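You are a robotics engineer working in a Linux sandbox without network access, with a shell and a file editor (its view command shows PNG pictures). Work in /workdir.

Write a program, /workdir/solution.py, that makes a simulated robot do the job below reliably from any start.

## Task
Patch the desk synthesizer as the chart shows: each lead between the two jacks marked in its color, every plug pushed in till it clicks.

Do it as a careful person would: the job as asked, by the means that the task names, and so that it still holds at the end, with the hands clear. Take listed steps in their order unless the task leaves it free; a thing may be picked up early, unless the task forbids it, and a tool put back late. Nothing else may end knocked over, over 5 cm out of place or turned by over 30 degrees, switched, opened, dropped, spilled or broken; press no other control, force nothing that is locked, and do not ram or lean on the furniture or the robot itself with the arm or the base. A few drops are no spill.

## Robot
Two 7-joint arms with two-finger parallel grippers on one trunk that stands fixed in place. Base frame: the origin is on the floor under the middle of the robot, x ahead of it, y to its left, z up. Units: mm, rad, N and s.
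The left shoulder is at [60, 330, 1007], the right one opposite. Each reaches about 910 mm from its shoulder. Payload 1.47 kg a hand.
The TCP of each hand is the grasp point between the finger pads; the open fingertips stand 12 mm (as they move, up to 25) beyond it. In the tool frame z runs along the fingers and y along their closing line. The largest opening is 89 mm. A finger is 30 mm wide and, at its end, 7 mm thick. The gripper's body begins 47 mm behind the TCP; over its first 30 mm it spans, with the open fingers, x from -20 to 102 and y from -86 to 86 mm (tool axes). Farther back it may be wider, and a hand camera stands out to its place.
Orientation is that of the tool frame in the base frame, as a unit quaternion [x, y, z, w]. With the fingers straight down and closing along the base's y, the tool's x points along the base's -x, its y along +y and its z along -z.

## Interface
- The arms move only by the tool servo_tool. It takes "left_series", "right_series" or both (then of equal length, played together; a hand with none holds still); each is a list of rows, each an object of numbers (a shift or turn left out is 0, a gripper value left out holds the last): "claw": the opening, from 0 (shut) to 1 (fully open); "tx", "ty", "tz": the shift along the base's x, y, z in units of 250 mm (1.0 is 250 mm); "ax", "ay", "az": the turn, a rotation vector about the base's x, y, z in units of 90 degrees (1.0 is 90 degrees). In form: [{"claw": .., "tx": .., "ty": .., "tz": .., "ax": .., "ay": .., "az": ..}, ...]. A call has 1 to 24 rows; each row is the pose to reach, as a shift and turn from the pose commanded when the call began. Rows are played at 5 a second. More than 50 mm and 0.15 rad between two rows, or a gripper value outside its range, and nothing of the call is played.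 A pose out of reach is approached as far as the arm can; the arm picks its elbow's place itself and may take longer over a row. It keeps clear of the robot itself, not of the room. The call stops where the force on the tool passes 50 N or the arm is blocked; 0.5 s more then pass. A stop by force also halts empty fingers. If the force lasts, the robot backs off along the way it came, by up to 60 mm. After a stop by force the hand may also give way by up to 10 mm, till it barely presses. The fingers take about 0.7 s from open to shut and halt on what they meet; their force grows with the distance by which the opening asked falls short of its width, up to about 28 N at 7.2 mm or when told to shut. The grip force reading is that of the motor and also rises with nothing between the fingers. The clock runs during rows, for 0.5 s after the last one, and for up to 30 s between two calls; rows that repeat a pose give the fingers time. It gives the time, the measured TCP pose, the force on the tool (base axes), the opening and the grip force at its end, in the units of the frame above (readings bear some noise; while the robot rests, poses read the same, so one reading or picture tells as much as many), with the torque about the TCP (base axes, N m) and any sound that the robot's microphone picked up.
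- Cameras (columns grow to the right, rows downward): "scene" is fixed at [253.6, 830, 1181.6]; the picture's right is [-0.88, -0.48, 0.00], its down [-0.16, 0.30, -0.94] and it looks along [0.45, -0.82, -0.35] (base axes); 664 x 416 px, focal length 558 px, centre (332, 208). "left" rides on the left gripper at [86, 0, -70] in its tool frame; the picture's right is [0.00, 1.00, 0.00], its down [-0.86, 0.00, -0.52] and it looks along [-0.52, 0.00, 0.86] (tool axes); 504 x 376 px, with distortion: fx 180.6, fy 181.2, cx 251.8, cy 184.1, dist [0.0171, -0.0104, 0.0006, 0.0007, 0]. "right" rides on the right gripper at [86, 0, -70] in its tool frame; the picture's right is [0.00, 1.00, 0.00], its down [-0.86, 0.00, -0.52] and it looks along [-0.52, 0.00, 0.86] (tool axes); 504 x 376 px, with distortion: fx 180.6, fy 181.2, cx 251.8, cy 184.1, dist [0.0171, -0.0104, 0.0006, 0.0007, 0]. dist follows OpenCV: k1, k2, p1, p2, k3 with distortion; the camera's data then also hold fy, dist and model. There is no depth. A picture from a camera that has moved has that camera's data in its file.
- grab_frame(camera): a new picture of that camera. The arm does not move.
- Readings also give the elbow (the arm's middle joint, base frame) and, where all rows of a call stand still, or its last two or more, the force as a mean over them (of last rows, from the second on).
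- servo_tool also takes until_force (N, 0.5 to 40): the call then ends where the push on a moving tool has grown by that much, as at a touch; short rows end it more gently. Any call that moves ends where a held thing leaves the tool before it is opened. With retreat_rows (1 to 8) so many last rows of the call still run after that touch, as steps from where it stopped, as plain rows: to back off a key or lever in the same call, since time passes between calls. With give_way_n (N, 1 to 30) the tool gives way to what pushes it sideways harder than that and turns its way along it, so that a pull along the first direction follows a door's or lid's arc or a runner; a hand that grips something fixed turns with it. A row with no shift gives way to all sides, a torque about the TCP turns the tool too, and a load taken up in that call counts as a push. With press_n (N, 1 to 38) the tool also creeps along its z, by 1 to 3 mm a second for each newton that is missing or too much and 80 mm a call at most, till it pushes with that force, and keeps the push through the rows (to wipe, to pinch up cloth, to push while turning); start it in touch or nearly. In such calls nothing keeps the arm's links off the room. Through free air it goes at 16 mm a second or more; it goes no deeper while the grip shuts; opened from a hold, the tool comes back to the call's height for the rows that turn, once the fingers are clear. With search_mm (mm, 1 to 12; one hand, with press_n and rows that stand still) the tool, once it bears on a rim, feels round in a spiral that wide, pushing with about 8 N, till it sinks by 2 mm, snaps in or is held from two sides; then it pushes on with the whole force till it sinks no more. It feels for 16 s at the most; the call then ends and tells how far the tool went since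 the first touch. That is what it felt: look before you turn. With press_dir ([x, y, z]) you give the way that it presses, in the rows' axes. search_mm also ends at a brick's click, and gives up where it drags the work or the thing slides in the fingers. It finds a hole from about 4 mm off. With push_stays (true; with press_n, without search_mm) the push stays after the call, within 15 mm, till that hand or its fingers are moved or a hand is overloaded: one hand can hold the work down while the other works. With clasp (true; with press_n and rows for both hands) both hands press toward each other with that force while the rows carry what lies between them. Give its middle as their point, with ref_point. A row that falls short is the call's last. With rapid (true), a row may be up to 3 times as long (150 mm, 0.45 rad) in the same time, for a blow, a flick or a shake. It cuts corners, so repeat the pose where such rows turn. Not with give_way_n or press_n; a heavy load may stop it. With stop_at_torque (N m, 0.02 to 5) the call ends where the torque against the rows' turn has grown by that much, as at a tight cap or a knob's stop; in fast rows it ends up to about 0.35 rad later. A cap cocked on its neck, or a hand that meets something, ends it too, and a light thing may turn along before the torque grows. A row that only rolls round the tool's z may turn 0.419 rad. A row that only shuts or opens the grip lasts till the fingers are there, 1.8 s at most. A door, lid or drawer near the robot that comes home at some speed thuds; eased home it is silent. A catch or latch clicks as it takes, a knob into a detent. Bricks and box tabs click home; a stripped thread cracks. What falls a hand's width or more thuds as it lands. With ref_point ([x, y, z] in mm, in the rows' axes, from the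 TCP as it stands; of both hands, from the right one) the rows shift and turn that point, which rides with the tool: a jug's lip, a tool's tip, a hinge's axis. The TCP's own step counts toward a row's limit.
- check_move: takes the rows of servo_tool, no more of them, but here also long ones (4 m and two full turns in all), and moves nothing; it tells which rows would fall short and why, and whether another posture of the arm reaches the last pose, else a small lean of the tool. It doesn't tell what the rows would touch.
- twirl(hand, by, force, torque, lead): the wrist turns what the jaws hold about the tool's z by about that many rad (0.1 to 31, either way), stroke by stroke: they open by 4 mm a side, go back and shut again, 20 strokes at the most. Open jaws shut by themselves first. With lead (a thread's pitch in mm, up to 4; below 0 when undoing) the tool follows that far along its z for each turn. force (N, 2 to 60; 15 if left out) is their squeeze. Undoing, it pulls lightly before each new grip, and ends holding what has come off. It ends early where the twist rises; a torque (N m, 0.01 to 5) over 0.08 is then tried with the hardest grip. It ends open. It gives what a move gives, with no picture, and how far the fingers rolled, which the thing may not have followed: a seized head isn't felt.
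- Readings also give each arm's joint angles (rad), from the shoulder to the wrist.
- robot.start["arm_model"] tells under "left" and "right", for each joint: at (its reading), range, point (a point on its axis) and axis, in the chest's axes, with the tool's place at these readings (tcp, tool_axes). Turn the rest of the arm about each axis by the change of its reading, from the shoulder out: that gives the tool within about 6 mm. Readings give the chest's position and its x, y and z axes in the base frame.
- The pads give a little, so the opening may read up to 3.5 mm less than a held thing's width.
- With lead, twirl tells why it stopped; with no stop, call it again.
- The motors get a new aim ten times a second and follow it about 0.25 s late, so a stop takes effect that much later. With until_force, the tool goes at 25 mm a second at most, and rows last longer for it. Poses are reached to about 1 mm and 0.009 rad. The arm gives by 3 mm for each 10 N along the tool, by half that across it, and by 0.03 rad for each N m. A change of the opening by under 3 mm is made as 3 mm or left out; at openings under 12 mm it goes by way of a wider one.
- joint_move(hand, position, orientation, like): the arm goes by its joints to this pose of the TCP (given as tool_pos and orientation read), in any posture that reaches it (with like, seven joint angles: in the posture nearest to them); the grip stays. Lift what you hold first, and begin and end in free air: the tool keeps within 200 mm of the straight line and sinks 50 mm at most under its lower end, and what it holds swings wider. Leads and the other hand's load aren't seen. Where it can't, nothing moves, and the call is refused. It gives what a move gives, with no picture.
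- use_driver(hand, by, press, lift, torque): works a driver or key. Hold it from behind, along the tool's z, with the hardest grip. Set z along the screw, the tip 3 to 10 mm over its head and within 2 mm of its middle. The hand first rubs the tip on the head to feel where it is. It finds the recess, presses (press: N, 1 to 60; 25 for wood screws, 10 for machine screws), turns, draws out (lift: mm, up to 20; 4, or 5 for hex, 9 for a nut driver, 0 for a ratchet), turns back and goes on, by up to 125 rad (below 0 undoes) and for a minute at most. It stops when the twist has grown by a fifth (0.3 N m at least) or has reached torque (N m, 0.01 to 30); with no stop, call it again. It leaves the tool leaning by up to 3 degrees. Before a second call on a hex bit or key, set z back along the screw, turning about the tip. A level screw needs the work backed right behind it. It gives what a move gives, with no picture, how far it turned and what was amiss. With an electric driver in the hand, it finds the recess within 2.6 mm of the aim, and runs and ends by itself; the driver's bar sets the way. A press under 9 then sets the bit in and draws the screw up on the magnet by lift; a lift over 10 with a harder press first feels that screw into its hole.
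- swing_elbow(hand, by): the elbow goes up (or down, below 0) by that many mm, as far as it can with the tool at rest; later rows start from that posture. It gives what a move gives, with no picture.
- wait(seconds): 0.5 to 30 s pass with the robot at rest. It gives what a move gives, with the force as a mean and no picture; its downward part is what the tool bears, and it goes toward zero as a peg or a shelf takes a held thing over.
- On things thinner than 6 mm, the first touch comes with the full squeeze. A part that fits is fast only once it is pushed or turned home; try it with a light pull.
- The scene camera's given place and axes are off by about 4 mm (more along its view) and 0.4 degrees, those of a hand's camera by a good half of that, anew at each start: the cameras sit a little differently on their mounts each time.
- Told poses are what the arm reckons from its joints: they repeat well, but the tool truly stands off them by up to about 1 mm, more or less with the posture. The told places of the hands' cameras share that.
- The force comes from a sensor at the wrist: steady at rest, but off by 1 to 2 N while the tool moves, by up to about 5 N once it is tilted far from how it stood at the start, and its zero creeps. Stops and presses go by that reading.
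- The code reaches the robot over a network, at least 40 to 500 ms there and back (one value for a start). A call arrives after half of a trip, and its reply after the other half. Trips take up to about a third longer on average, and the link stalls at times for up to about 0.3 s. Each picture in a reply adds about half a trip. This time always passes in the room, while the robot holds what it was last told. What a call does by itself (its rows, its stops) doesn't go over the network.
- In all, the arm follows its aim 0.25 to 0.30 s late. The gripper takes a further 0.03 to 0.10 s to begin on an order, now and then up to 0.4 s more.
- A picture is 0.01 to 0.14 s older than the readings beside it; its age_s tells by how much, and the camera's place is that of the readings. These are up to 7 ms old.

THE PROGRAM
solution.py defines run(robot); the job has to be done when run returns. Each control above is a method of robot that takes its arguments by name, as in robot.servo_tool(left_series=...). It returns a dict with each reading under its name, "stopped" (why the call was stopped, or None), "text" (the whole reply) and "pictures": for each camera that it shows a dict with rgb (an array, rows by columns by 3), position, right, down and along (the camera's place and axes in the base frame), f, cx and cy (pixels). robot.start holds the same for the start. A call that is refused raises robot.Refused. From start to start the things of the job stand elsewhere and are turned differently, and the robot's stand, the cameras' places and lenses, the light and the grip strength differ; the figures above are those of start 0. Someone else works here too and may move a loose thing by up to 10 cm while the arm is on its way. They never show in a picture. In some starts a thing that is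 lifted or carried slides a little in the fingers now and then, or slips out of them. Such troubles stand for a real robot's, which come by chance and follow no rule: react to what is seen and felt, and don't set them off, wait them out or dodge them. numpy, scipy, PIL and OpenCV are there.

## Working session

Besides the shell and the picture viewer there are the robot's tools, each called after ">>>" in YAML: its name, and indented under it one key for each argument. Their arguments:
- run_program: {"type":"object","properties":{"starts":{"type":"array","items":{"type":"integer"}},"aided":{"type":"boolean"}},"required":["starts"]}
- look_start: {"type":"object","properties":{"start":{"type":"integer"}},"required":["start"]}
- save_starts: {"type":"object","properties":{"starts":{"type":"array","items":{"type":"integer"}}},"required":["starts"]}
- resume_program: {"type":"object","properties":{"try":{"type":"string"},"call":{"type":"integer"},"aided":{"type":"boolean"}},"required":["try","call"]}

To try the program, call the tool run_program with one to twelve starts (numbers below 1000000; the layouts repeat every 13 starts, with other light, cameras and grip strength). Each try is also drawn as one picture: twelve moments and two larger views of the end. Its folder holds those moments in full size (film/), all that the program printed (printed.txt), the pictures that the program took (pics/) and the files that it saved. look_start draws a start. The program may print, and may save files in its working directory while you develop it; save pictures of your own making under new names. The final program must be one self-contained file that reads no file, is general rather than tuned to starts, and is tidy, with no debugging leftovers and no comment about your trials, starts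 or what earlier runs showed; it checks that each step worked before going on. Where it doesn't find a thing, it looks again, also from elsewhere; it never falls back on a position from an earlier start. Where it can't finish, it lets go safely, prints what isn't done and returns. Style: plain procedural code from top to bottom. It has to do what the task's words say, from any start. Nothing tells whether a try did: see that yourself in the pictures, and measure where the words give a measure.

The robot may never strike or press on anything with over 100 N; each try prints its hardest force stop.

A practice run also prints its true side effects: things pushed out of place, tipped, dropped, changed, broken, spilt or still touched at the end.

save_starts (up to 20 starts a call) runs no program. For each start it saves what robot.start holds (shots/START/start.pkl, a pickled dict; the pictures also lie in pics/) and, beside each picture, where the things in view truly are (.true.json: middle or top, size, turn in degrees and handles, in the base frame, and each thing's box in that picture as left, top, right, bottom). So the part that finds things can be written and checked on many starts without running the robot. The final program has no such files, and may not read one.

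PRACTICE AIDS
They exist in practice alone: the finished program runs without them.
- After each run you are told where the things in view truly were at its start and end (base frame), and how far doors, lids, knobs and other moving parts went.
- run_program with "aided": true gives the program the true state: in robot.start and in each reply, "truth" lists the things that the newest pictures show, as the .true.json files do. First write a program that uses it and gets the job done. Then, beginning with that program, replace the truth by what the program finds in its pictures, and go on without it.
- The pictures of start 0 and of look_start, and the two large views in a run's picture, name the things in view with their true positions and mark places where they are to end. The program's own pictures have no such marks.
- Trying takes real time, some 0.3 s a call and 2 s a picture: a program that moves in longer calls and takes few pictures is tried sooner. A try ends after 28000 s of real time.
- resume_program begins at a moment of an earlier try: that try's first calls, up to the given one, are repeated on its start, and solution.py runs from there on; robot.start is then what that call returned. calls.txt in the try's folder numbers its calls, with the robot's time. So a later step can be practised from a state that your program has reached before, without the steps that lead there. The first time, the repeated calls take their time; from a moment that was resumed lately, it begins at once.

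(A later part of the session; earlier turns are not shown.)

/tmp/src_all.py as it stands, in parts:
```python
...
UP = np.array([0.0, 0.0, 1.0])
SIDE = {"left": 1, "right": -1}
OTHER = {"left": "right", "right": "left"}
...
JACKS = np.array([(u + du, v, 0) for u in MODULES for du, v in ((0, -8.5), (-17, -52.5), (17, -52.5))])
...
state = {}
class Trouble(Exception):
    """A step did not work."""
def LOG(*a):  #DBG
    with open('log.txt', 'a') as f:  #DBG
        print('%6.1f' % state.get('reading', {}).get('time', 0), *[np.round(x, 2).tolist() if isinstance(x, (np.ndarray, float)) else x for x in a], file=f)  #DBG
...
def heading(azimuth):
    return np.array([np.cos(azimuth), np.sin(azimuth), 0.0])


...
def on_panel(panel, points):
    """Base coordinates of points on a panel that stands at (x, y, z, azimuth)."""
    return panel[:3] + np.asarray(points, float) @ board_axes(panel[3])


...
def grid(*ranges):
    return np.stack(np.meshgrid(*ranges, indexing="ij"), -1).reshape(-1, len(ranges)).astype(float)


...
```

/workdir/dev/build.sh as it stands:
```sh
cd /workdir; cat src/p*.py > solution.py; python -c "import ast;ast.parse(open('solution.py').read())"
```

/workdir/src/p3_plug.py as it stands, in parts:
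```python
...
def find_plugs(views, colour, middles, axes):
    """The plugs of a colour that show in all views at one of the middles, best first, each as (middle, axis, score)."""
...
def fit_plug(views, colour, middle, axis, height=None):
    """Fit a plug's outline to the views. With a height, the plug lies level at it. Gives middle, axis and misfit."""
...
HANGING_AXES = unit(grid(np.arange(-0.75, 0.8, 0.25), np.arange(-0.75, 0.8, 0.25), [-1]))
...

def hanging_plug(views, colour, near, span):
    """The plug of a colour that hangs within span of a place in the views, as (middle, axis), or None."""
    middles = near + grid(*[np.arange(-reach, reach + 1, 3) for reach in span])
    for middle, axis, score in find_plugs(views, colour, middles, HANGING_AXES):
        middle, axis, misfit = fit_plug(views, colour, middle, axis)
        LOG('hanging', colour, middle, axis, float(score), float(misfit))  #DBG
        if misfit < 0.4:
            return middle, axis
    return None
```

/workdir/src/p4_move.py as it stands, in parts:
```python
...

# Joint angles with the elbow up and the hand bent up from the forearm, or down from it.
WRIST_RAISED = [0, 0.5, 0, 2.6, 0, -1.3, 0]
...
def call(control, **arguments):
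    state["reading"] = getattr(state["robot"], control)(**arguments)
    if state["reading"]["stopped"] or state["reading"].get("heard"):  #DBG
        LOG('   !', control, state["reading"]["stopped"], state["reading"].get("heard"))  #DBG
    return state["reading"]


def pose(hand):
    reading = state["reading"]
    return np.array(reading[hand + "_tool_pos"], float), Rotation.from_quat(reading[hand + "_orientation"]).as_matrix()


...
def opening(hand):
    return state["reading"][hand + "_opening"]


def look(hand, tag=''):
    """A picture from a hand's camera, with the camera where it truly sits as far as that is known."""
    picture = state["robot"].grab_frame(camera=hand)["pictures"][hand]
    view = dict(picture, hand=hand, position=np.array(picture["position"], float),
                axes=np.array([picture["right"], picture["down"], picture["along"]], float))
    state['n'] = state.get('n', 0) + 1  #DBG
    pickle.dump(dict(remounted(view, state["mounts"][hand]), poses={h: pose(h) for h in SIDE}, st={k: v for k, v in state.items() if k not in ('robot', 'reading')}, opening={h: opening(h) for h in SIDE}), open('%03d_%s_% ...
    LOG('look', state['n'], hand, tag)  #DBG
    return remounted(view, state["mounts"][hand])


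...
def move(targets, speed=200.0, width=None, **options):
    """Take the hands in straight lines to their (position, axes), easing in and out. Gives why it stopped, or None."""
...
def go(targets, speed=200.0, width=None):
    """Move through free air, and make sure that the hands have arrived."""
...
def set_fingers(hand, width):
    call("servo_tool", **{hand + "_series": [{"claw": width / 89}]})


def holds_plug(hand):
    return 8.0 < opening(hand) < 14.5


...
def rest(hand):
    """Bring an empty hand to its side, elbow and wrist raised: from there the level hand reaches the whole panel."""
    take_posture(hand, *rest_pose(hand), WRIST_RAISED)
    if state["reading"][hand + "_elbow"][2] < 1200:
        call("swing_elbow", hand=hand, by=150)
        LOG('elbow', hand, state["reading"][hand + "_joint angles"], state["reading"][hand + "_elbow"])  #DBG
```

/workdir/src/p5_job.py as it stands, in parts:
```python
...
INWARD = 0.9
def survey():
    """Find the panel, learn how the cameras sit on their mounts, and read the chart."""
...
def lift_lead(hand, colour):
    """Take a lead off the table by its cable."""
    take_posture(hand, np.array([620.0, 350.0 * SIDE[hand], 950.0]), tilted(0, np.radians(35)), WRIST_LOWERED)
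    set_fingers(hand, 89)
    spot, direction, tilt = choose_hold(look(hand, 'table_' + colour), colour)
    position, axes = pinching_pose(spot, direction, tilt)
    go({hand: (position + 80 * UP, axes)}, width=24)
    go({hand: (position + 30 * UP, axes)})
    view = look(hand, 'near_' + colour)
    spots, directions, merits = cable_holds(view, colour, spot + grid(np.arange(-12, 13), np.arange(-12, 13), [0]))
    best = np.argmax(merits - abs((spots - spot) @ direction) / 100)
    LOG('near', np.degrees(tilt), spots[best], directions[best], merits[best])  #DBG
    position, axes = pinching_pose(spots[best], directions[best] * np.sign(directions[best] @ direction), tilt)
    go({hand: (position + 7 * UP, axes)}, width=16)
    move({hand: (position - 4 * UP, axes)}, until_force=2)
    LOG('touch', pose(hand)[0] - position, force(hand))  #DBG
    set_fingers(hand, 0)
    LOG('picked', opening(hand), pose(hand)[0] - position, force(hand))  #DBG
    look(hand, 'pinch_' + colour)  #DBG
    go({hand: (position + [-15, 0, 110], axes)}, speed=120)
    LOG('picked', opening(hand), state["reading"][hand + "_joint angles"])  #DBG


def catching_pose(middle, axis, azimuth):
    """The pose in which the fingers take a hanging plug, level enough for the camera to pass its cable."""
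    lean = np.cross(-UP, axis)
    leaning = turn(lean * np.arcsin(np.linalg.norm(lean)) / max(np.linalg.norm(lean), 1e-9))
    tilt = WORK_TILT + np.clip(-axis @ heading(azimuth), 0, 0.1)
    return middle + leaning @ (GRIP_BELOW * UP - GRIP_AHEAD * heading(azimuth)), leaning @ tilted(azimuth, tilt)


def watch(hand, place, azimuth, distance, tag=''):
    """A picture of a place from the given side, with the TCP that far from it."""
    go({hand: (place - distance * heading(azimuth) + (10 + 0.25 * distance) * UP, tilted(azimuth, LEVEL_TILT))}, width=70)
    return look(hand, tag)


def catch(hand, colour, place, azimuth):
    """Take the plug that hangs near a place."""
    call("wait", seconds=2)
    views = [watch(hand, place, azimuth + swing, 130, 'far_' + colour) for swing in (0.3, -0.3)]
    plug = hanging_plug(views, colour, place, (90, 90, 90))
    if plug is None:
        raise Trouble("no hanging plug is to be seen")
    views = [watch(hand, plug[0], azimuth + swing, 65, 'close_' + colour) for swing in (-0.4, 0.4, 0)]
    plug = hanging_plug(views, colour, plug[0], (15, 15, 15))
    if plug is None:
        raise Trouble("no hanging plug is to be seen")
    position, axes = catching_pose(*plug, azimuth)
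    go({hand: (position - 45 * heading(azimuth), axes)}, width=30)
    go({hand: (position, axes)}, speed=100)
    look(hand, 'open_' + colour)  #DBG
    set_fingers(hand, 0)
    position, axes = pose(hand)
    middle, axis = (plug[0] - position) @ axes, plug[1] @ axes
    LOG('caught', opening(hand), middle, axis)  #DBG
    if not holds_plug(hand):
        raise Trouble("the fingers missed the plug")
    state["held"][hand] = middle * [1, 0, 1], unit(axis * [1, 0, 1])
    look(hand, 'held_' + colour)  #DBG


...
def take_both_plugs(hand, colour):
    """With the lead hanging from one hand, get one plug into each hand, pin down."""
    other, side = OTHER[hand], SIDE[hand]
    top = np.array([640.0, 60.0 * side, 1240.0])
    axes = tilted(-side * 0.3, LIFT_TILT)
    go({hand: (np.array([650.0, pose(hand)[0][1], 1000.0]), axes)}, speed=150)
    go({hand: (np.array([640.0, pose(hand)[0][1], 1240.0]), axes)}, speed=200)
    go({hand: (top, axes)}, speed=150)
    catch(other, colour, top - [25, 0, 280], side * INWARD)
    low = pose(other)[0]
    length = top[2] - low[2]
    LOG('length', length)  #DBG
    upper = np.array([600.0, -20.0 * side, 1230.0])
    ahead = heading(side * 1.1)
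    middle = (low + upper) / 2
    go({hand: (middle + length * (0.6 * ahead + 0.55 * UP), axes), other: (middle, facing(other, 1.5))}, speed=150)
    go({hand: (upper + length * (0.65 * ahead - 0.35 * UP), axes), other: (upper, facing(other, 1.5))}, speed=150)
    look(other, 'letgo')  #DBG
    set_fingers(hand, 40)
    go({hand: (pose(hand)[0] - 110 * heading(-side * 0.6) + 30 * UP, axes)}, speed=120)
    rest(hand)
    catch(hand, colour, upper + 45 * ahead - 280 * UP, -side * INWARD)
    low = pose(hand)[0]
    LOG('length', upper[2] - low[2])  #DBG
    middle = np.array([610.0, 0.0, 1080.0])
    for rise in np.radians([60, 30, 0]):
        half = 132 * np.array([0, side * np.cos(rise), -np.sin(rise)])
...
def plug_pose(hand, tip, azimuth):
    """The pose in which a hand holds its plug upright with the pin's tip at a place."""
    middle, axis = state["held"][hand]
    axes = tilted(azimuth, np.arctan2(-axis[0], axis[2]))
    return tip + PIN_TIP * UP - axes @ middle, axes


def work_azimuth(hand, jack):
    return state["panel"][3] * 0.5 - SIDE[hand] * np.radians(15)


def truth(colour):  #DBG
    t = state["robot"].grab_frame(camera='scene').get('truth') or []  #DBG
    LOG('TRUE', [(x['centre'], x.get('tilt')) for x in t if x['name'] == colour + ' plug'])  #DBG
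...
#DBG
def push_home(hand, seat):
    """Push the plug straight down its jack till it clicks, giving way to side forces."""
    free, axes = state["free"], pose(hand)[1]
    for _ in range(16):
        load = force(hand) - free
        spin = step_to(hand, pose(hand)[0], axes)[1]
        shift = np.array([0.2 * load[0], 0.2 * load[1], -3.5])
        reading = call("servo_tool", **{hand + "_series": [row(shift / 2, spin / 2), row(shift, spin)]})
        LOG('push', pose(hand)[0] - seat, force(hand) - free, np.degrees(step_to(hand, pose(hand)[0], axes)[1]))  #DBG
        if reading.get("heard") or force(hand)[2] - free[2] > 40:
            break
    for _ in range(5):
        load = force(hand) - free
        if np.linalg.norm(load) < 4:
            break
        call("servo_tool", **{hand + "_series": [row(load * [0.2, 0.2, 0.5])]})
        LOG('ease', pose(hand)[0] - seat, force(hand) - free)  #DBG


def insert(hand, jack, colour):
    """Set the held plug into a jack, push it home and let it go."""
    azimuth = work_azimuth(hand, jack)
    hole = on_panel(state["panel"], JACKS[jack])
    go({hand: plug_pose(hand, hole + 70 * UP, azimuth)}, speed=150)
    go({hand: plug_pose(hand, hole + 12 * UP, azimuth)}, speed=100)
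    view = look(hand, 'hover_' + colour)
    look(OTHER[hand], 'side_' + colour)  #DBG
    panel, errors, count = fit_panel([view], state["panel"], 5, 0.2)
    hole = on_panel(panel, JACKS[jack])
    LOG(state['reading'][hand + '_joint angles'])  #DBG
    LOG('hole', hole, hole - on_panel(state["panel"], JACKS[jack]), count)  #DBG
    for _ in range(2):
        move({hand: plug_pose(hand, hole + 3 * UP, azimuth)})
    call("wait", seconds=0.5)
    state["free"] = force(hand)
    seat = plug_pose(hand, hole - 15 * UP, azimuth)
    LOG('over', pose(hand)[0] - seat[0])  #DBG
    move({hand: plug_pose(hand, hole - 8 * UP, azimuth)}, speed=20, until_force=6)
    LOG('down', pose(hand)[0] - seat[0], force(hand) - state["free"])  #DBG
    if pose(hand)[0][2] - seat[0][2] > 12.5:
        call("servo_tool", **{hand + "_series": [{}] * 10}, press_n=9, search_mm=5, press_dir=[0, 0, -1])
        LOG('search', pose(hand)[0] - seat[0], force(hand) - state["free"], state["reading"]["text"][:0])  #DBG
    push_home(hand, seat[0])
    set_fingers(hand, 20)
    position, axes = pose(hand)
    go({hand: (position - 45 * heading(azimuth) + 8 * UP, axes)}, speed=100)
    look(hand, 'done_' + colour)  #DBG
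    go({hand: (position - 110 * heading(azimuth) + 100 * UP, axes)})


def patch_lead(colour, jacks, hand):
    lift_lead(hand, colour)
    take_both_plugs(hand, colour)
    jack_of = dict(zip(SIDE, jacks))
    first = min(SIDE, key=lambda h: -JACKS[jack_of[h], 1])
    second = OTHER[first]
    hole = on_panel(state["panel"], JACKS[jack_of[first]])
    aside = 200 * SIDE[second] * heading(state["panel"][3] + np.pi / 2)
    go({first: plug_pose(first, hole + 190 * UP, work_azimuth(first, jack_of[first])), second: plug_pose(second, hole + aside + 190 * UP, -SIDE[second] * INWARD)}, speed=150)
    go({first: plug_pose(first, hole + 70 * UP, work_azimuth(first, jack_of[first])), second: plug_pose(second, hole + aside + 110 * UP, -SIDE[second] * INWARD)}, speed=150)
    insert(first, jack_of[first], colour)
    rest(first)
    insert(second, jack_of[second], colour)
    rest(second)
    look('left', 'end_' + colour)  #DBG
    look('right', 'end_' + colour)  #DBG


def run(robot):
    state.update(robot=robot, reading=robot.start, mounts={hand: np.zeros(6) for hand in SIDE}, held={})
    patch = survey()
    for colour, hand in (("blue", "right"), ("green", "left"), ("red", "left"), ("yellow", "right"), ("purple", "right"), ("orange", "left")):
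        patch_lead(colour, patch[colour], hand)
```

View /workdir/v/a.png

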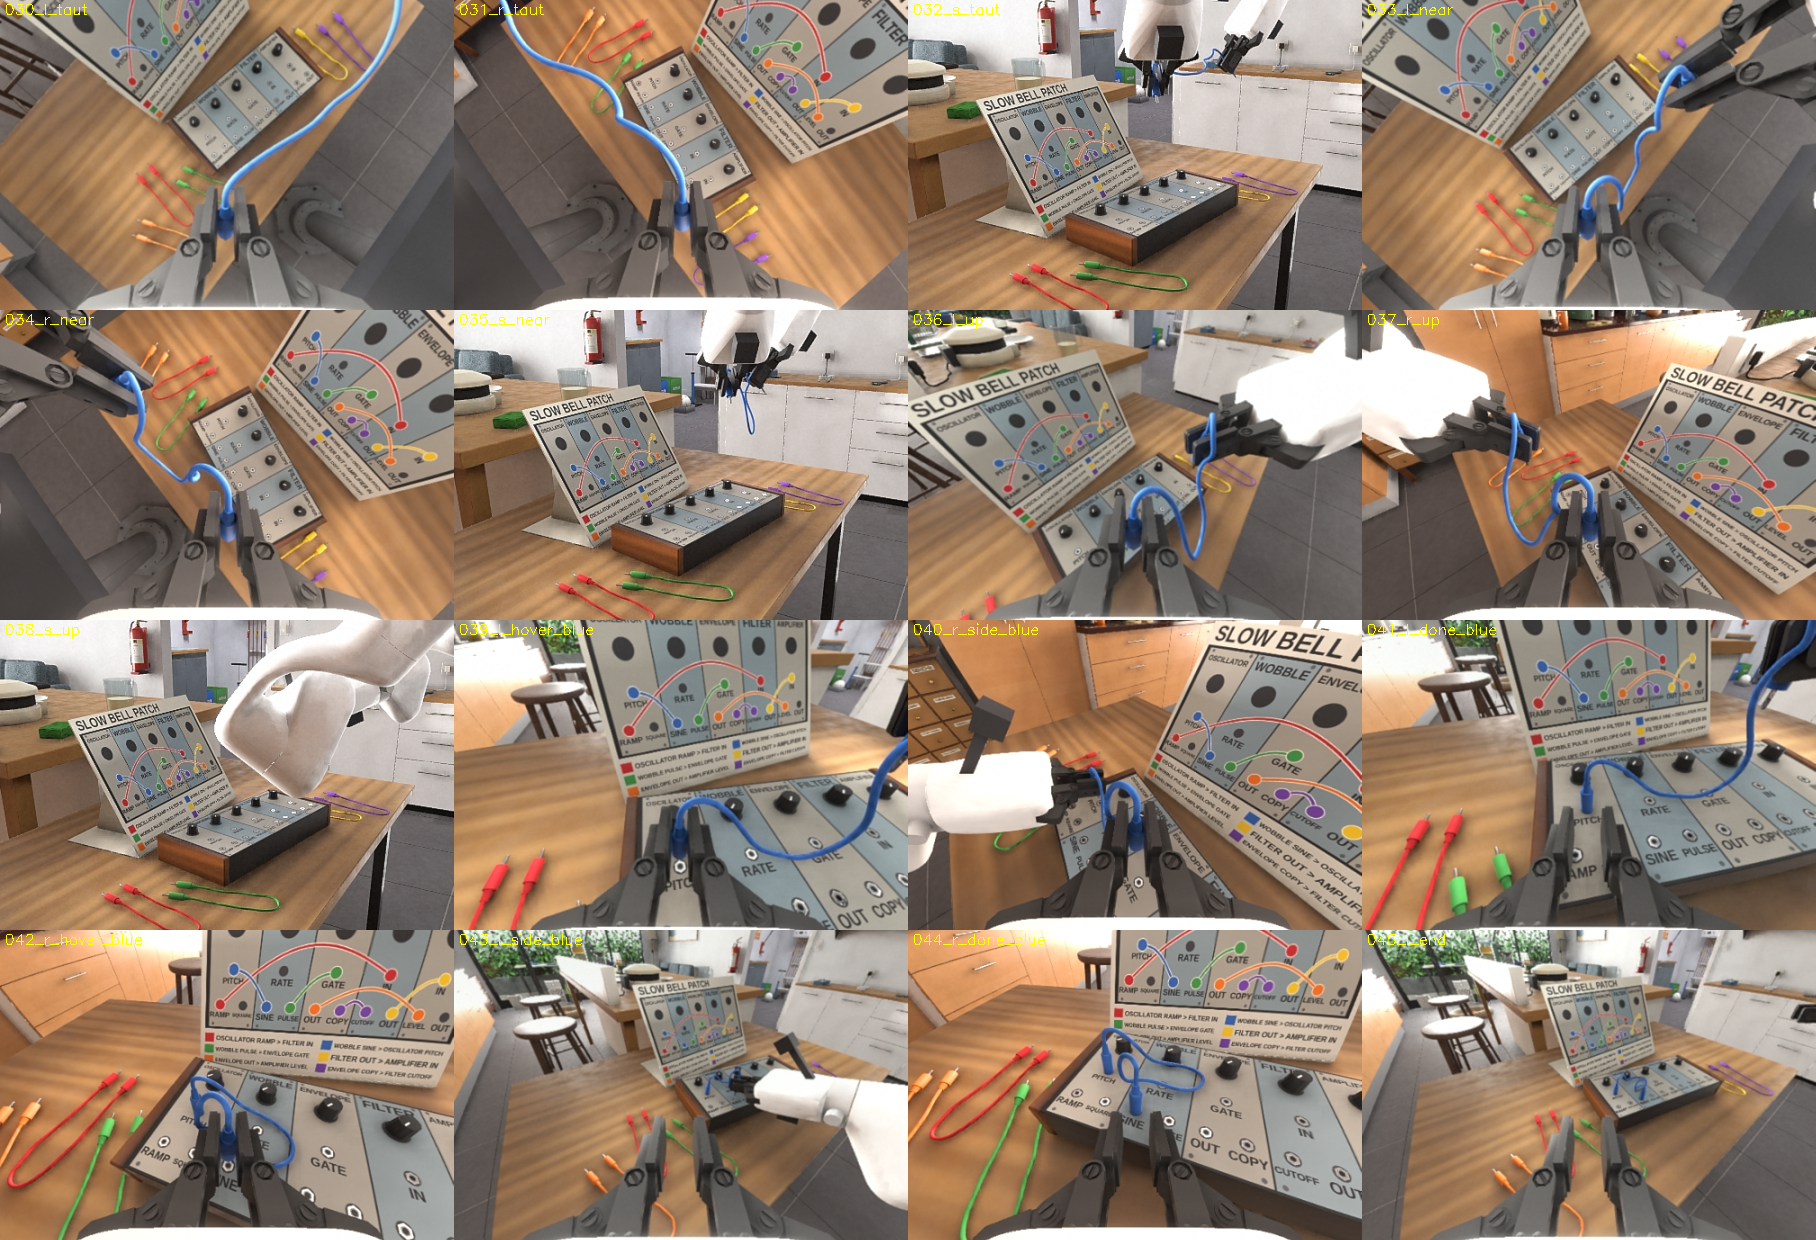

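```bash
cd /workdir && python - <<'E'
p='src/p4_move.py'; s=open(p).read()
s=s.replace('''    picture = state["robot"].grab_frame(camera=hand)["pictures"][hand]
''','''    picture = state["robot"].grab_frame(camera=hand)["pictures"][hand]
    picture = dict(picture, truth=state.pop('truth', None))  #DBG
''')
s=s.replace('''    state["reading"] = getattr(state["robot"], control)(**arguments)
''','''    before = {h: opening(h) for h in SIDE}  #DBG
    state["reading"] = getattr(state["robot"], control)(**arguments)
    for h in state["held"]:  #DBG
        if abs(before[h] - opening(h)) > 1.2: LOG('   opening', h, before[h], opening(h))  #DBG
''')
s=s.replace('''# Joint angles with''','''class Spy:  #DBG
    def __init__(self, robot): self.robot = robot  #DBG
    def __getattr__(self, name): return getattr(self.robot, name)  #DBG
    def grab_frame(self, camera):  #DBG
        reply = self.robot.grab_frame(camera=camera); state['truth'] = reply.get('truth'); return reply  #DBG
#DBG
#DBG
# Joint angles with''')
open(p,'w').write(s)

p='src/p3_plug.py'; s=open(p).read()
a=s.index('def hanging_plug')
s=s[:a]+'''def hanging_plug(views, colour, near, span):
    """The lowest plug of a colour that hangs within span of a place in the views, as (middle, axis, misfit), or None."""
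    middles = near + grid(*[np.arange(-reach, reach + 1, 3) for reach in span])
    plugs = [fit_plug(views, colour, middle, axis) for middle, axis, _ in find_plugs(views, colour, middles, HANGING_AXES)]
    LOG('hanging', colour, *[x for plug in plugs for x in plug])  #DBG
    return min((plug for plug in plugs if plug[2] < 0.45), key=lambda plug: plug[0][2] + 200 * plug[2], default=None)


'''
open(p,'w').write(s)

p='src/p5_job.py'; s=open(p).read()
a=s.index('    call("wait", seconds=2)'); b=s.index('    go({hand: (position - 45 * heading(azimuth), axes)}, width=30)')
s=s[:a]+'''    for swing in (0.3, 0.45, 0.2):
        views = [watch(hand, place, azimuth + way * swing, 130, 'far_' + colour) for way in (1, -1)]
        plug = hanging_plug(views, colour, place, (80, 80, 110))
        if plug:
            break
        call("wait", seconds=2)
    else:
        raise Trouble("no hanging plug is to be seen")
    for _ in range(3):
        views = [watch(hand, plug[0], azimuth + swing, 65, 'close_' + colour) for swing in (-0.4, 0.4, 0)]
        plug = hanging_plug(views, colour, plug[0], (24, 24, 15))
        if plug is None:
            raise Trouble("the hanging plug is lost from sight")
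        if plug[2] < 0.13:
            break
    position, axes = catching_pose(*plug[:2], azimuth)
'''+s[b:]
s=s.replace("    look(hand, 'open_' + colour)  #DBG\n","").replace("    look(hand, 'pinch_' + colour)  #DBG\n","").replace("    look(other, 'letgo')  #DBG\n","")
s=s.replace("top - [25, 0, 280]","top - [25, 0, 260]")
a=s.index('def truth'); b=s.index('def push_home'); s=s[:a]+s[b:]
s=s.replace("""    look(OTHER[hand], 'side_' + colour)  #DBG
""","""    if OTHER[hand] in state["held"]: look(OTHER[hand], 'side_' + colour)  #DBG
""")
s=s.replace("""    move({hand: plug_pose(hand, hole - 8 * UP, azimuth)}, speed=20, until_force=6)""","""    move({hand: plug_pose(hand, hole - 8 * UP, azimuth)}, speed=20, until_force=6)""")
s=s.replace("""    push_home(hand, seat[0])
    set_fingers(hand, 20)
""","""    push_home(hand, seat[0])
    del state["held"][hand]
    set_fingers(hand, 20)
""")
s=s.replace("""    go({hand: plug_pose(hand, hole + 70 * UP, azimuth)}, speed=150)
""","""    go({hand: plug_pose(hand, hole + 50 * UP, azimuth)}, speed=150)
    if not holds_plug(hand):
        raise Trouble("the plug has slipped out")
""")
a=s.index('def patch_lead')
s=s[:a]+'''def patch_lead(colour, jacks, hand):
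    lift_lead(hand, colour)
    take_both_plugs(hand, colour)
    jack_of = dict(zip(SIDE, jacks))
    first = min(SIDE, key=lambda h: -JACKS[jack_of[h], 1])
    second = OTHER[first]
    near, far = JACKS[jack_of[first]], JACKS[jack_of[second]]
    for height in (190, 70):
        waiting = on_panel(state["panel"], [near[0] - 190 * SIDE[second], 20, max(height, 120)])
        go({first: plug_pose(first, on_panel(state["panel"], near + height * UP), work_azimuth(first, jack_of[first])),
            second: plug_pose(second, waiting, -SIDE[second] * INWARD)}, speed=150)
    insert(first, jack_of[first], colour)
    rest(first)
    for height in (120, 55):
        go({second: plug_pose(second, on_panel(state["panel"], [far[0], 45, height]), work_azimuth(second, jack_of[second]))}, speed=150)
    insert(second, jack_of[second], colour)
    rest(second)


def run(robot):
    state.update(robot=robot, reading=robot.start, mounts={hand: np.zeros(6) for hand in SIDE}, held={})
    state["robot"] = Spy(robot)  #DBG
    patch = survey()
    for colour, hand in (("blue", "right"), ("green", "left"), ("red", "left"), ("yellow", "right"), ("purple", "right"), ("orange", "left")):
        try:
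            patch_lead(colour, patch[colour], hand)
        except Exception as why:
            LOG('TROUBLE', colour, repr(why), opening('left'), opening('right'))
            state["held"] = {}
            for h in SIDE:
                look(h, 'trouble')
                set_fingers(h, 30)
            for h in SIDE:
                move({h: (pose(h)[0] - 80 * pose(h)[1][:, 2] + 30 * UP, pose(h)[1])})
                rest(h)
                look(h, 'after')
'''
open(p,'w').write(s)
E
sh dev/build.sh
```

```text
(no output)
```

>>> run_program:
  starts: [1,2,3,4,5,6,7,8]
  aided: true

```text
start 1: the program ran to its end; ended at 790 s after 565 calls; force stops 0; side effects: none; picture: runs/025_start1/film.png
truly, at the start (base frame, mm): red patch lead middle [587.0, 303.0, 745.0]; red plug middle [670.0, 361.0, 746.0], turned 132.0 degrees; red plug middle [687.0, 333.0, 747.0], turned 103.0 degrees; blue patch lead middle [626.0, -397.0, 743.0]; blue plug middle [719.0, -345.0, 746.0], turned -71.0 degrees; blue plug middle [732.0, -383.0, 746.0], turned -71.0 degrees; green patch lead middle [738.0, 272.0, 743.0]; green plug middle [829.0, 327.0, 746.0], turned -70.0 degrees; green plug middle [843.0, 290.0, 746.0], turned -70.0 degrees; yellow patch lead middle [694.0, -238.0, 743.0]; yellow plug middle [796.0, -208.0, 746.0], turned -85.0 degrees; yellow plug middle [800.0, -248.0, 746.0], turned -85.0 degrees; orange patch lead middle [630.0, 439.0, 743.0]; orange plug middle [714.0, 509.0, 746.0], turned -59.0 degrees; orange plug middle [729.0, 471.0, 746.0], turned -59.0 degrees; purple patch lead middle [607.0, -308.0, 743.0]
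truly, at the end (base frame, mm): red patch lead middle [677.0, 102.0, 834.0]; red plug middle [719.0, -15.0, 808.0], turned -69.0 degrees; red plug middle [652.0, 200.0, 808.0], turned -165.0 degrees; blue patch lead middle [677.0, 128.0, 820.0]; blue plug middle [697.0, 188.0, 808.0], turned 74.0 degrees; blue plug middle [659.0, 132.0, 808.0], turned 158.0 degrees; green patch lead middle [691.0, 84.0, 836.0]; green plug middle [663.0, 98.0, 808.0], turned 30.0 degrees; green plug middle [712.0, 53.0, 808.0], turned 131.0 degrees; yellow patch lead middle [745.0, -87.0, 850.0]; yellow plug middle [727.0, -83.0, 808.0], turned 21.0 degrees; yellow plug middle [678.0, -37.0, 808.0], turned -143.0 degrees; orange patch lead middle [563.0, -22.0, 770.0]; orange plug middle [596.0, -29.0, 746.0], turned 152.0 degrees; orange plug middle [611.0, 25.0, 746.0], turned 91.0 degrees; purple patch lead middle [726.0, -4.0, 841.0]

start 2: the program ran to its end; ended at 886 s after 563 calls; force stops 0; side effects: none; picture: runs/025_start2/film.png
truly, at the start (base frame, mm): red patch lead middle [617.0, 180.0, 744.0]; red plug middle [705.0, 243.0, 746.0], turned -63.0 degrees; red plug middle [720.0, 201.0, 746.0], turned -67.0 degrees; blue patch lead middle [739.0, -426.0, 743.0]; blue plug middle [846.0, -426.0, 746.0], turned -101.0 degrees; blue plug middle [839.0, -466.0, 746.0], turned -101.0 degrees; green patch lead middle [659.0, 189.0, 744.0]; green plug middle [760.0, 149.0, 746.0], turned -121.0 degrees; green plug middle [736.0, 119.0, 746.0], turned -123.0 degrees; yellow patch lead middle [644.0, -345.0, 743.0]; yellow plug middle [754.0, -335.0, 746.0], turned -94.0 degrees; yellow plug middle [743.0, -375.0, 746.0], turned -95.0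 degrees; orange patch lead middle [503.0, 379.0, 742.0]; orange plug middle [607.0, 355.0, 746.0], turned -114.0 degrees; orange plug middle [591.0, 318.0, 746.0], turned -114.0 degrees; purple patch lead middle [558.0, -411.0, 743.0]
truly, at the end (base frame, mm): red patch lead middle [686.0, -67.0, 829.0]; red plug middle [639.0, 42.0, 808.0], turned 27.0 degrees; red plug middle [677.0, -180.0, 808.0], turned 101.0 degrees; blue patch lead middle [655.0, -46.0, 821.0]; blue plug middle [683.0, 24.0, 808.0], turned 50.0 degrees; blue plug middle [638.0, -26.0, 808.0], turned -168.0 degrees; green patch lead middle [627.0, -66.0, 822.0]; green plug middle [679.0, -112.0, 808.0], turned -27.0 degrees; green plug middle [637.0, -60.0, 811.0], turned -153.0 degrees; yellow patch lead middle [644.0, -345.0, 743.0]; yellow plug middle [754.0, -335.0, 746.0], turned -94.0 degrees; yellow plug middle [743.0, -375.0, 746.0], turned -95.0 degrees; orange patch lead middle [675.0, -139.0, 870.0]; orange plug middle [632.0, -230.0, 808.0], turned -51.0 degrees; orange plug middle [635.0, -94.0, 810.0], turned 165.0 degrees; purple patch lead middle [687.0, -171.0, 839.0]

start 3: the program ran to its end; ended at 953 s after 542 calls; force stops 1, the hardest at 56 N; side effects: sy yellow lead a on the floor; sy yellow lead b on the floor; picture: runs/025_start3/film.png
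truly, at the start (base frame, mm): red patch lead middle [693.0, 405.0, 744.0]; red plug middle [797.0, 412.0, 746.0], turned -97.0 degrees; red plug middle [797.0, 378.0, 746.0], turned -96.0 degrees; blue patch lead middle [713.0, -221.0, 743.0]; blue plug middle [820.0, -219.0, 746.0], turned -100.0 degrees; blue plug middle [813.0, -259.0, 746.0], turned -100.0 degrees; green patch lead middle [628.0, 276.0, 743.0]; green plug middle [719.0, 331.0, 746.0], turned -70.0 degrees; green plug middle [733.0, 293.0, 746.0], turned -70.0 degrees; yellow patch lead middle [601.0, -219.0, 743.0]; yellow plug middle [699.0, -177.0, 746.0], turned -79.0 degrees; yellow plug middle [708.0, -217.0, 746.0], turned -76.0 degrees; orange patch lead middle [598.0, 436.0, 743.0]; orange plug middle [687.0, 506.0, 746.0], turned -63.0 degrees; orange plug middle [695.0, 461.0, 747.0], turned -55.0 degrees; purple patch lead middle [614.0, -314.0, 743.0]
truly, at the end (base frame, mm): red patch lead middle [695.0, 446.0, 757.0]; red plug middle [792.0, 421.0, 746.0], turned -112.0 degrees; red plug middle [788.0, 393.0, 747.0], turned -29.0 degrees; blue patch lead middle [707.0, 161.0, 826.0]; blue plug middle [737.0, 196.0, 808.0], turned 99.0 degrees; blue plug middle [682.0, 158.0, 811.0], turned 162.0 degrees; green patch lead middle [728.0, 373.0, 765.0]; green plug middle [702.0, 408.0, 746.0], turned -84.0 degrees; green plug middle [658.0, 325.0, 747.0], turned 72.0 degrees; orange patch lead middle [572.0, -54.0, 774.0]; orange plug middle [587.0, 23.0, 748.0], turned -44.0 degrees; orange plug middle [614.0, -56.0, 802.0], turned 138.0 degrees; purple patch lead middle [705.0, 45.0, 810.0]; purple plug middle [607.0, 37.0, 758.0], turned 20.0 degrees; purple plug middle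 [717.0, -39.0, 802.0], turned -116.0 degrees; oscillator knob middle [784.0, 183.0, 806.0], turned to 0.0 degrees (shut 0.0, open 270.0)
truly, parts that move: oscillator knob turns from 0 (shut) to 270 (open) degrees: 0 at the start, 0 to 0 on the way, 0 at the end

start 4: the program ran to its end; ended at 864 s after 631 calls; force stops 0; side effects: none; picture: runs/025_start4/film.png
truly, at the start (base frame, mm): red patch lead middle [736.0, 255.0, 743.0]; red plug middle [839.0, 268.0, 746.0], turned -97.0 degrees; red plug middle [840.0, 227.0, 746.0], turned -93.0 degrees; blue patch lead middle [730.0, -423.0, 743.0]; blue plug middle [824.0, -370.0, 746.0], turned -96.0 degrees; blue plug middle [820.0, -410.0, 746.0], turned -96.0 degrees; green patch lead middle [651.0, 256.0, 744.0]; green plug middle [758.0, 241.0, 746.0], turned -104.0 degrees; green plug middle [747.0, 221.0, 746.0], turned -98.0 degrees; yellow patch lead middle [625.0, -318.0, 743.0]; yellow plug middle [732.0, -317.0, 746.0], turned -79.0 degrees; orange patch lead middle [746.0, 333.0, 743.0]; orange plug middle [838.0, 387.0, 746.0], turned -71.0 degrees; orange plug middle [852.0, 349.0, 746.0], turned -71.0 degrees; purple patch lead middle [628.0, -383.0, 743.0]; purple plug middle [733.0, -363.0, 746.0], turned -90.0 degrees
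truly, at the end (base frame, mm): red patch lead middle [627.0, -22.0, 824.0]; red plug middle [635.0, 106.0, 808.0], turned -16.0 degrees; red plug middle [678.0, -115.0, 808.0], turned 129.0 degrees; blue patch lead middle [650.0, 34.0, 824.0]; blue plug middle [679.0, 89.0, 808.0], turned 51.0 degrees; blue plug middle [635.0, 38.0, 808.0], turned -87.0 degrees; green patch lead middle [667.0, 20.0, 885.0]; green plug middle [678.0, -47.0, 808.0], turned -47.0 degrees; green plug middle [634.0, 4.0, 808.0], turned 163.0 degrees; yellow patch lead middle [700.0, -172.0, 830.0]; yellow plug middle [678.0, -183.0, 808.0], turned 48.0 degrees; yellow plug middle [634.0, -132.0, 808.0], turned -152.0 degrees; orange patch lead middle [664.0, -73.0, 881.0]; orange plug middle [634.0, -166.0, 808.0], turned -54.0 degrees; orange plug middle [634.0, -30.0, 808.0], turned -159.0 degrees; purple patch lead middle [636.0, -106.0, 824.0]
truly, parts that move: oscillator knob turns from 0 (shut) to 270 (open) degrees: 0 at the start, 0 to 0 on the way, 0 at the end; wobble knob turns from 0 (shut) to 270 (open) degrees: 0 at the start, 0 to 0 on the way, 0 at the end; filter knob turns from 0 (shut) to 270 (open) degrees: 0 at the start, 0 to 0 on the way, 0 at the end; amplifier knob turns from 0 (shut) to 270 (open) degrees: 0 at the start, 0 to 0 on the way, 0 at the end; envelope knob turns from 0 (shut) to 270 (open) degrees: 0 at the start, 0 to 0 on the way, 0 at the end

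start 5: the program ran to its end; ended at 755 s after 517 calls; force stops 0; side effects: none; picture: runs/025_start5/film.png
truly, at the start (base frame, mm): red patch lead middle [584.0, 282.0, 746.0]; red plug middle [682.0, 273.0, 746.0], turned 93.0 degrees; red plug middle [671.0, 224.0, 746.0], turned 53.0 degrees; blue patch lead middle [719.0, -439.0, 743.0]; blue plug middle [819.0, -477.0, 746.0], turned -121.0 degrees; blue plug middle [798.0, -511.0, 746.0], turned -121.0 degrees; green patch lead middle [656.0, 216.0, 743.0]; green plug middle [760.0, 188.0, 746.0], turned -116.0 degrees; green plug middle [740.0, 153.0, 746.0], turned -114.0 degrees; yellow patch lead middle [564.0, -351.0, 743.0]; yellow plug middle [667.0, -322.0, 746.0], turned -85.0 degrees; yellow plug middle [670.0, -362.0, 746.0], turned -85.0 degrees; orange patch lead middle [590.0, 264.0, 746.0]; orange plug middle [663.0, 339.0, 746.0], turned -58.0 degrees; orange plug middle [695.0, 301.0, 746.0], turned -63.0 degrees; purple patch lead middle [666.0, -378.0, 744.0]
truly, at the end (base frame, mm): red patch lead middle [747.0, -47.0, 863.0]; red plug middle [718.0, -165.0, 808.0], turned -40.0 degrees; red plug middle [709.0, 61.0, 808.0], turned 160.0 degrees; blue patch lead middle [717.0, -32.0, 824.0]; blue plug middle [750.0, 37.0, 808.0], turned 59.0 degrees; blue plug middle [698.0, -7.0, 808.0], turned -173.0 degrees; green patch lead middle [755.0, -32.0, 845.0]; green plug middle [728.0, -98.0, 808.0], turned -36.0 degrees; green plug middle [693.0, -40.0, 808.0], turned 154.0 degrees; yellow patch lead middle [585.0, -54.0, 753.0]; yellow plug middle [629.0, -37.0, 746.0], turned -125.0 degrees; yellow plug middle [610.0, 5.0, 747.0], turned 78.0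 degrees; orange patch lead middle [676.0, -115.0, 885.0]; orange plug middle [666.0, -208.0, 809.0], turned -60.0 degrees; orange plug middle [688.0, -74.0, 808.0], turned 171.0 degrees; purple patch lead middle [601.0, -41.0, 770.0]

start 6: the program ran to its end; ended at 808 s after 586 calls; force stops 0; side effects: sy yellow lead a on the floor; sy yellow lead b on the floor; picture: runs/025_start6/film.png
truly, at the start (base frame, mm): red patch lead middle [686.0, 297.0, 743.0]; red plug middle [783.0, 345.0, 746.0], turned -74.0 degrees; red plug middle [792.0, 305.0, 746.0], turned -74.0 degrees; blue patch lead middle [697.0, -376.0, 743.0]; blue plug middle [801.0, -404.0, 746.0], turned -119.0 degrees; blue plug middle [782.0, -439.0, 746.0], turned -119.0 degrees; green patch lead middle [646.0, 203.0, 751.0]; green plug middle [743.0, 243.0, 746.0], turned 114.0 degrees; green plug middle [746.0, 219.0, 746.0], turned 96.0 degrees; yellow patch lead middle [711.0, -255.0, 743.0]; yellow plug middle [818.0, -250.0, 746.0], turned -98.0 degrees; yellow plug middle [812.0, -290.0, 746.0], turned -98.0 degrees; orange patch lead middle [624.0, 441.0, 743.0]; orange plug middle [727.0, 410.0, 746.0], turned -118.0 degrees; orange plug middle [708.0, 375.0, 746.0], turned -118.0 degrees; purple patch lead middle [571.0, -285.0, 743.0]
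truly, at the end (base frame, mm): red patch lead middle [693.0, 44.0, 841.0]; red plug middle [684.0, 160.0, 808.0], turned 22.0 degrees; red plug middle [685.0, -66.0, 808.0], turned 99.0 degrees; blue patch lead middle [684.0, 117.0, 852.0]; blue plug middle [724.0, 135.0, 808.0], turned 60.0 degrees; blue plug middle [671.0, 93.0, 808.0], turned -163.0 degrees; green patch lead middle [688.0, 28.0, 819.0]; green plug middle [698.0, 1.0, 808.0], turned -73.0 degrees; green plug middle [664.0, 60.0, 808.0], turned 130.0 degrees; yellow patch lead middle [481.0, -250.0, 8.0]; orange patch lead middle [651.0, -50.0, 835.0]; orange plug middle [658.0, 27.0, 810.0], turned 11.0 degrees; orange plug middle [632.0, -107.0, 808.0], turned 101.0 degrees; purple patch lead middle [690.0, -63.0, 848.0]; purple plug middle [645.0, -41.0, 808.0], turned 23.0 degrees; purple plug middle [651.0, -7.0, 808.0], turned -156.0 degrees

start 7: the program ran to its end; ended at 683 s after 473 calls; force stops 0; side effects: sy orange lead is still touched; picture: runs/025_start7/film.png
truly, at the start (base frame, mm): red patch lead middle [744.0, 294.0, 744.0]; red plug middle [826.0, 363.0, 746.0], turned -61.0 degrees; red plug middle [844.0, 328.0, 746.0], turned -62.0 degrees; blue patch lead middle [588.0, -467.0, 743.0]; blue plug middle [687.0, -428.0, 746.0], turned -79.0 degrees; blue plug middle [695.0, -467.0, 746.0], turned -79.0 degrees; green patch lead middle [744.0, 264.0, 745.0]; green plug middle [849.0, 247.0, 746.0], turned -109.0 degrees; green plug middle [835.0, 208.0, 746.0], turned -112.0 degrees; yellow patch lead middle [619.0, -238.0, 743.0]; yellow plug middle [726.0, -234.0, 746.0], turned -98.0 degrees; yellow plug middle [720.0, -273.0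, 746.0], turned -98.0 degrees; orange patch lead middle [639.0, 320.0, 743.0]; orange plug middle [709.0, 401.0, 746.0], turned -52.0 degrees; orange plug middle [734.0, 370.0, 746.0], turned -52.0 degrees; purple patch lead middle [661.0, -328.0, 743.0]
truly, at the end (base frame, mm): red patch lead middle [629.0, 32.0, 805.0]; red plug middle [638.0, 160.0, 802.0], turned -55.0 degrees; red plug middle [688.0, -63.0, 808.0], turned 125.0 degrees; blue patch lead middle [713.0, 66.0, 866.0]; blue plug middle [639.0, 88.0, 808.0], turned 23.0 degrees; blue plug middle [715.0, 58.0, 802.0], turned -7.0 degrees; green patch lead middle [651.0, 144.0, 816.0]; green plug middle [654.0, 50.0, 802.0], turned 39.0 degrees; green plug middle [614.0, 57.0, 802.0], turned -99.0 degrees; yellow patch lead middle [696.0, -78.0, 829.0]; yellow plug middle [645.0, -82.0, 808.0], turned 88.0 degrees; yellow plug middle [691.0, -131.0, 808.0], turned 167.0 degrees; orange patch lead middle [542.0, 327.0, 925.0]; orange plug middle [567.0, 337.0, 828.0], turned -151.0 degrees; orange plug middle [519.0, 313.0, 834.0], turned 176.0 degrees; purple patch lead middle [571.0, 48.0, 773.0]

start 8: the program ran to its end; ended at 965 s after 638 calls; force stops 0; side effects: sy orange lead is still touched; picture: runs/025_start8/film.png
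truly, at the start (base frame, mm): red patch lead middle [768.0, 152.0, 743.0]; red plug middle [827.0, 146.0, 746.0], turned -56.0 degrees; red plug middle [849.0, 112.0, 746.0], turned -56.0 degrees; blue patch lead middle [737.0, -472.0, 744.0]; blue plug middle [840.0, -512.0, 746.0], turned -123.0 degrees; blue plug middle [804.0, -553.0, 746.0], turned -125.0 degrees; green patch lead middle [630.0, 118.0, 743.0]; green plug middle [721.0, 174.0, 746.0], turned -69.0 degrees; green plug middle [735.0, 137.0, 746.0], turned -69.0 degrees; yellow patch lead middle [644.0, -336.0, 743.0]; yellow plug middle [751.0, -330.0, 746.0], turned -97.0 degrees; yellow plug middle [746.0, -369.0, 746.0], turned -97.0 degrees; orange patch lead middle [756.0, 347.0, 743.0]; orange plug middle [855.0, 306.0, 746.0], turned -124.0 degrees; orange plug middle [833.0, 272.0, 746.0], turned -124.0 degrees; purple patch lead middle [706.0, -440.0, 743.0]
truly, at the end (base frame, mm): red patch lead middle [653.0, -31.0, 819.0]; red plug middle [703.0, -78.0, 806.0], turned 7.0 degrees; red plug middle [643.0, 51.0, 762.0], turned 86.0 degrees; blue patch lead middle [649.0, 2.0, 822.0]; blue plug middle [731.0, 37.0, 808.0], turned 24.0 degrees; blue plug middle [674.0, 1.0, 808.0], turned 171.0 degrees; green patch lead middle [643.0, -46.0, 812.0]; green plug middle [621.0, -12.0, 762.0], turned -53.0 degrees; green plug middle [688.0, -41.0, 802.0], turned -1.0 degrees; yellow patch lead middle [599.0, -162.0, 806.0]; yellow plug middle [613.0, -186.0, 806.0], turned 32.0 degrees; yellow plug middle [642.0, -222.0, 802.0], turned 21.0 degrees; orange patch lead middle [537.0, 327.0, 927.0]; orange plug middle [568.0, 334.0, 833.0], turned -159.0 degrees; orange plug middle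 [523.0, 314.0, 828.0], turned -177.0 degrees; purple patch lead middle [672.0, -107.0, 836.0]
```

```bash
cd /workdir; for d in runs/025*; do echo == $d $(stat -c %y $d/solution.py | cut -c12-19) $(stat -c %y $d/film | cut -c12-19); grep -E "TROUBLE|opening|short|!.*stopped" $d/log.txt | grep -v "changed by as much" | cut -c1-170; done
```

```text
== runs/025_start1 07:31:39 07:59:42
 395.8    ! servo_tool stopped in row 10 (right hand): it sank and bears again, or is held from two sides; the commanded pose is now the measured one None
 561.5    ! servo_tool stopped in row 10 (left hand): it sank and bears again, or is held from two sides; the commanded pose is now the measured one None
 778.2 TROUBLE orange Trouble('the hanging plug is lost from sight') 70.0 12.4
== runs/025_start2 07:31:56 08:02:47
 565.0 TROUBLE yellow Trouble('no hanging plug is to be seen') 70.0 0.0
== runs/025_start3 07:31:39 08:04:48
 300.4 TROUBLE green Trouble('the hanging plug is lost from sight') 70.0 11.9
 370.4 TROUBLE red Trouble('no hanging plug is to be seen') 0.0 69.7
 535.6 short [(array([ -4.9, -27.5,   2.1]), array([ 0.023225  , -0.01003806, -0.01770118]))] [[0.051, 0.365, -0.41, 2.55, -0.993, -1.347, 0.284]]
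 536.9    ! servo_tool stopped in row 2 (left hand): the force on the tool passed its limit at 56 N (the readings are from after the stop); the commanded pose is now the 
 536.9 short [(array([ -4.6, -24.6,   1.9]), array([ 0.01908921, -0.00971501, -0.01293111]))] [[0.075, 0.372, -0.443, 2.548, -0.991, -1.361, 0.293]]
 536.9 TROUBLE yellow Trouble('a hand could not get to its place') 13.3 22.4
== runs/025_start4 07:31:55 08:04:24
== runs/025_start5 07:31:56 07:58:10
 526.8 TROUBLE yellow Trouble('the hanging plug is lost from sight') 12.0 70.3
 606.5 TROUBLE purple Trouble('the hanging plug is lost from sight') 12.7 70.3
== runs/025_start6 07:31:39 08:01:20
 167.8    ! servo_tool stopped in row 10 (right hand): it sank and bears again, or is held from two sides; the commanded pose is now the measured one None
 283.3    ! servo_tool stopped in row 10 (right hand): it sank and bears again, or is held from two sides; the commanded pose is now the measured one None
 447.0    ! servo_tool stopped in row 10 (left hand): it sank and bears again, or is held from two sides; the commanded pose is now the measured one None
 525.1 TROUBLE yellow Trouble('the hanging plug is lost from sight') 12.8 70.0
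== runs/025_start7 07:31:37 07:55:57
 230.1 TROUBLE green Trouble('the hanging plug is lost from sight') 2.7 69.9
 588.8 TROUBLE purple Trouble('the hanging plug is lost from sight') 12.8 70.3
 669.8 TROUBLE orange Trouble('the hanging plug is lost from sight') 69.9 12.0
== runs/025_start8 07:31:56 08:08:24
 335.6    ! servo_tool stopped in row 10 (left hand): it sank and bears again, or is held from two sides; the commanded pose is now the measured one None
 687.5    ! servo_tool stopped in row 2 (left hand): the arm was blocked; the commanded pose is now the measured one None
 952.8 TROUBLE orange Trouble('the hanging plug is lost from sight') 70.4 12.8
```

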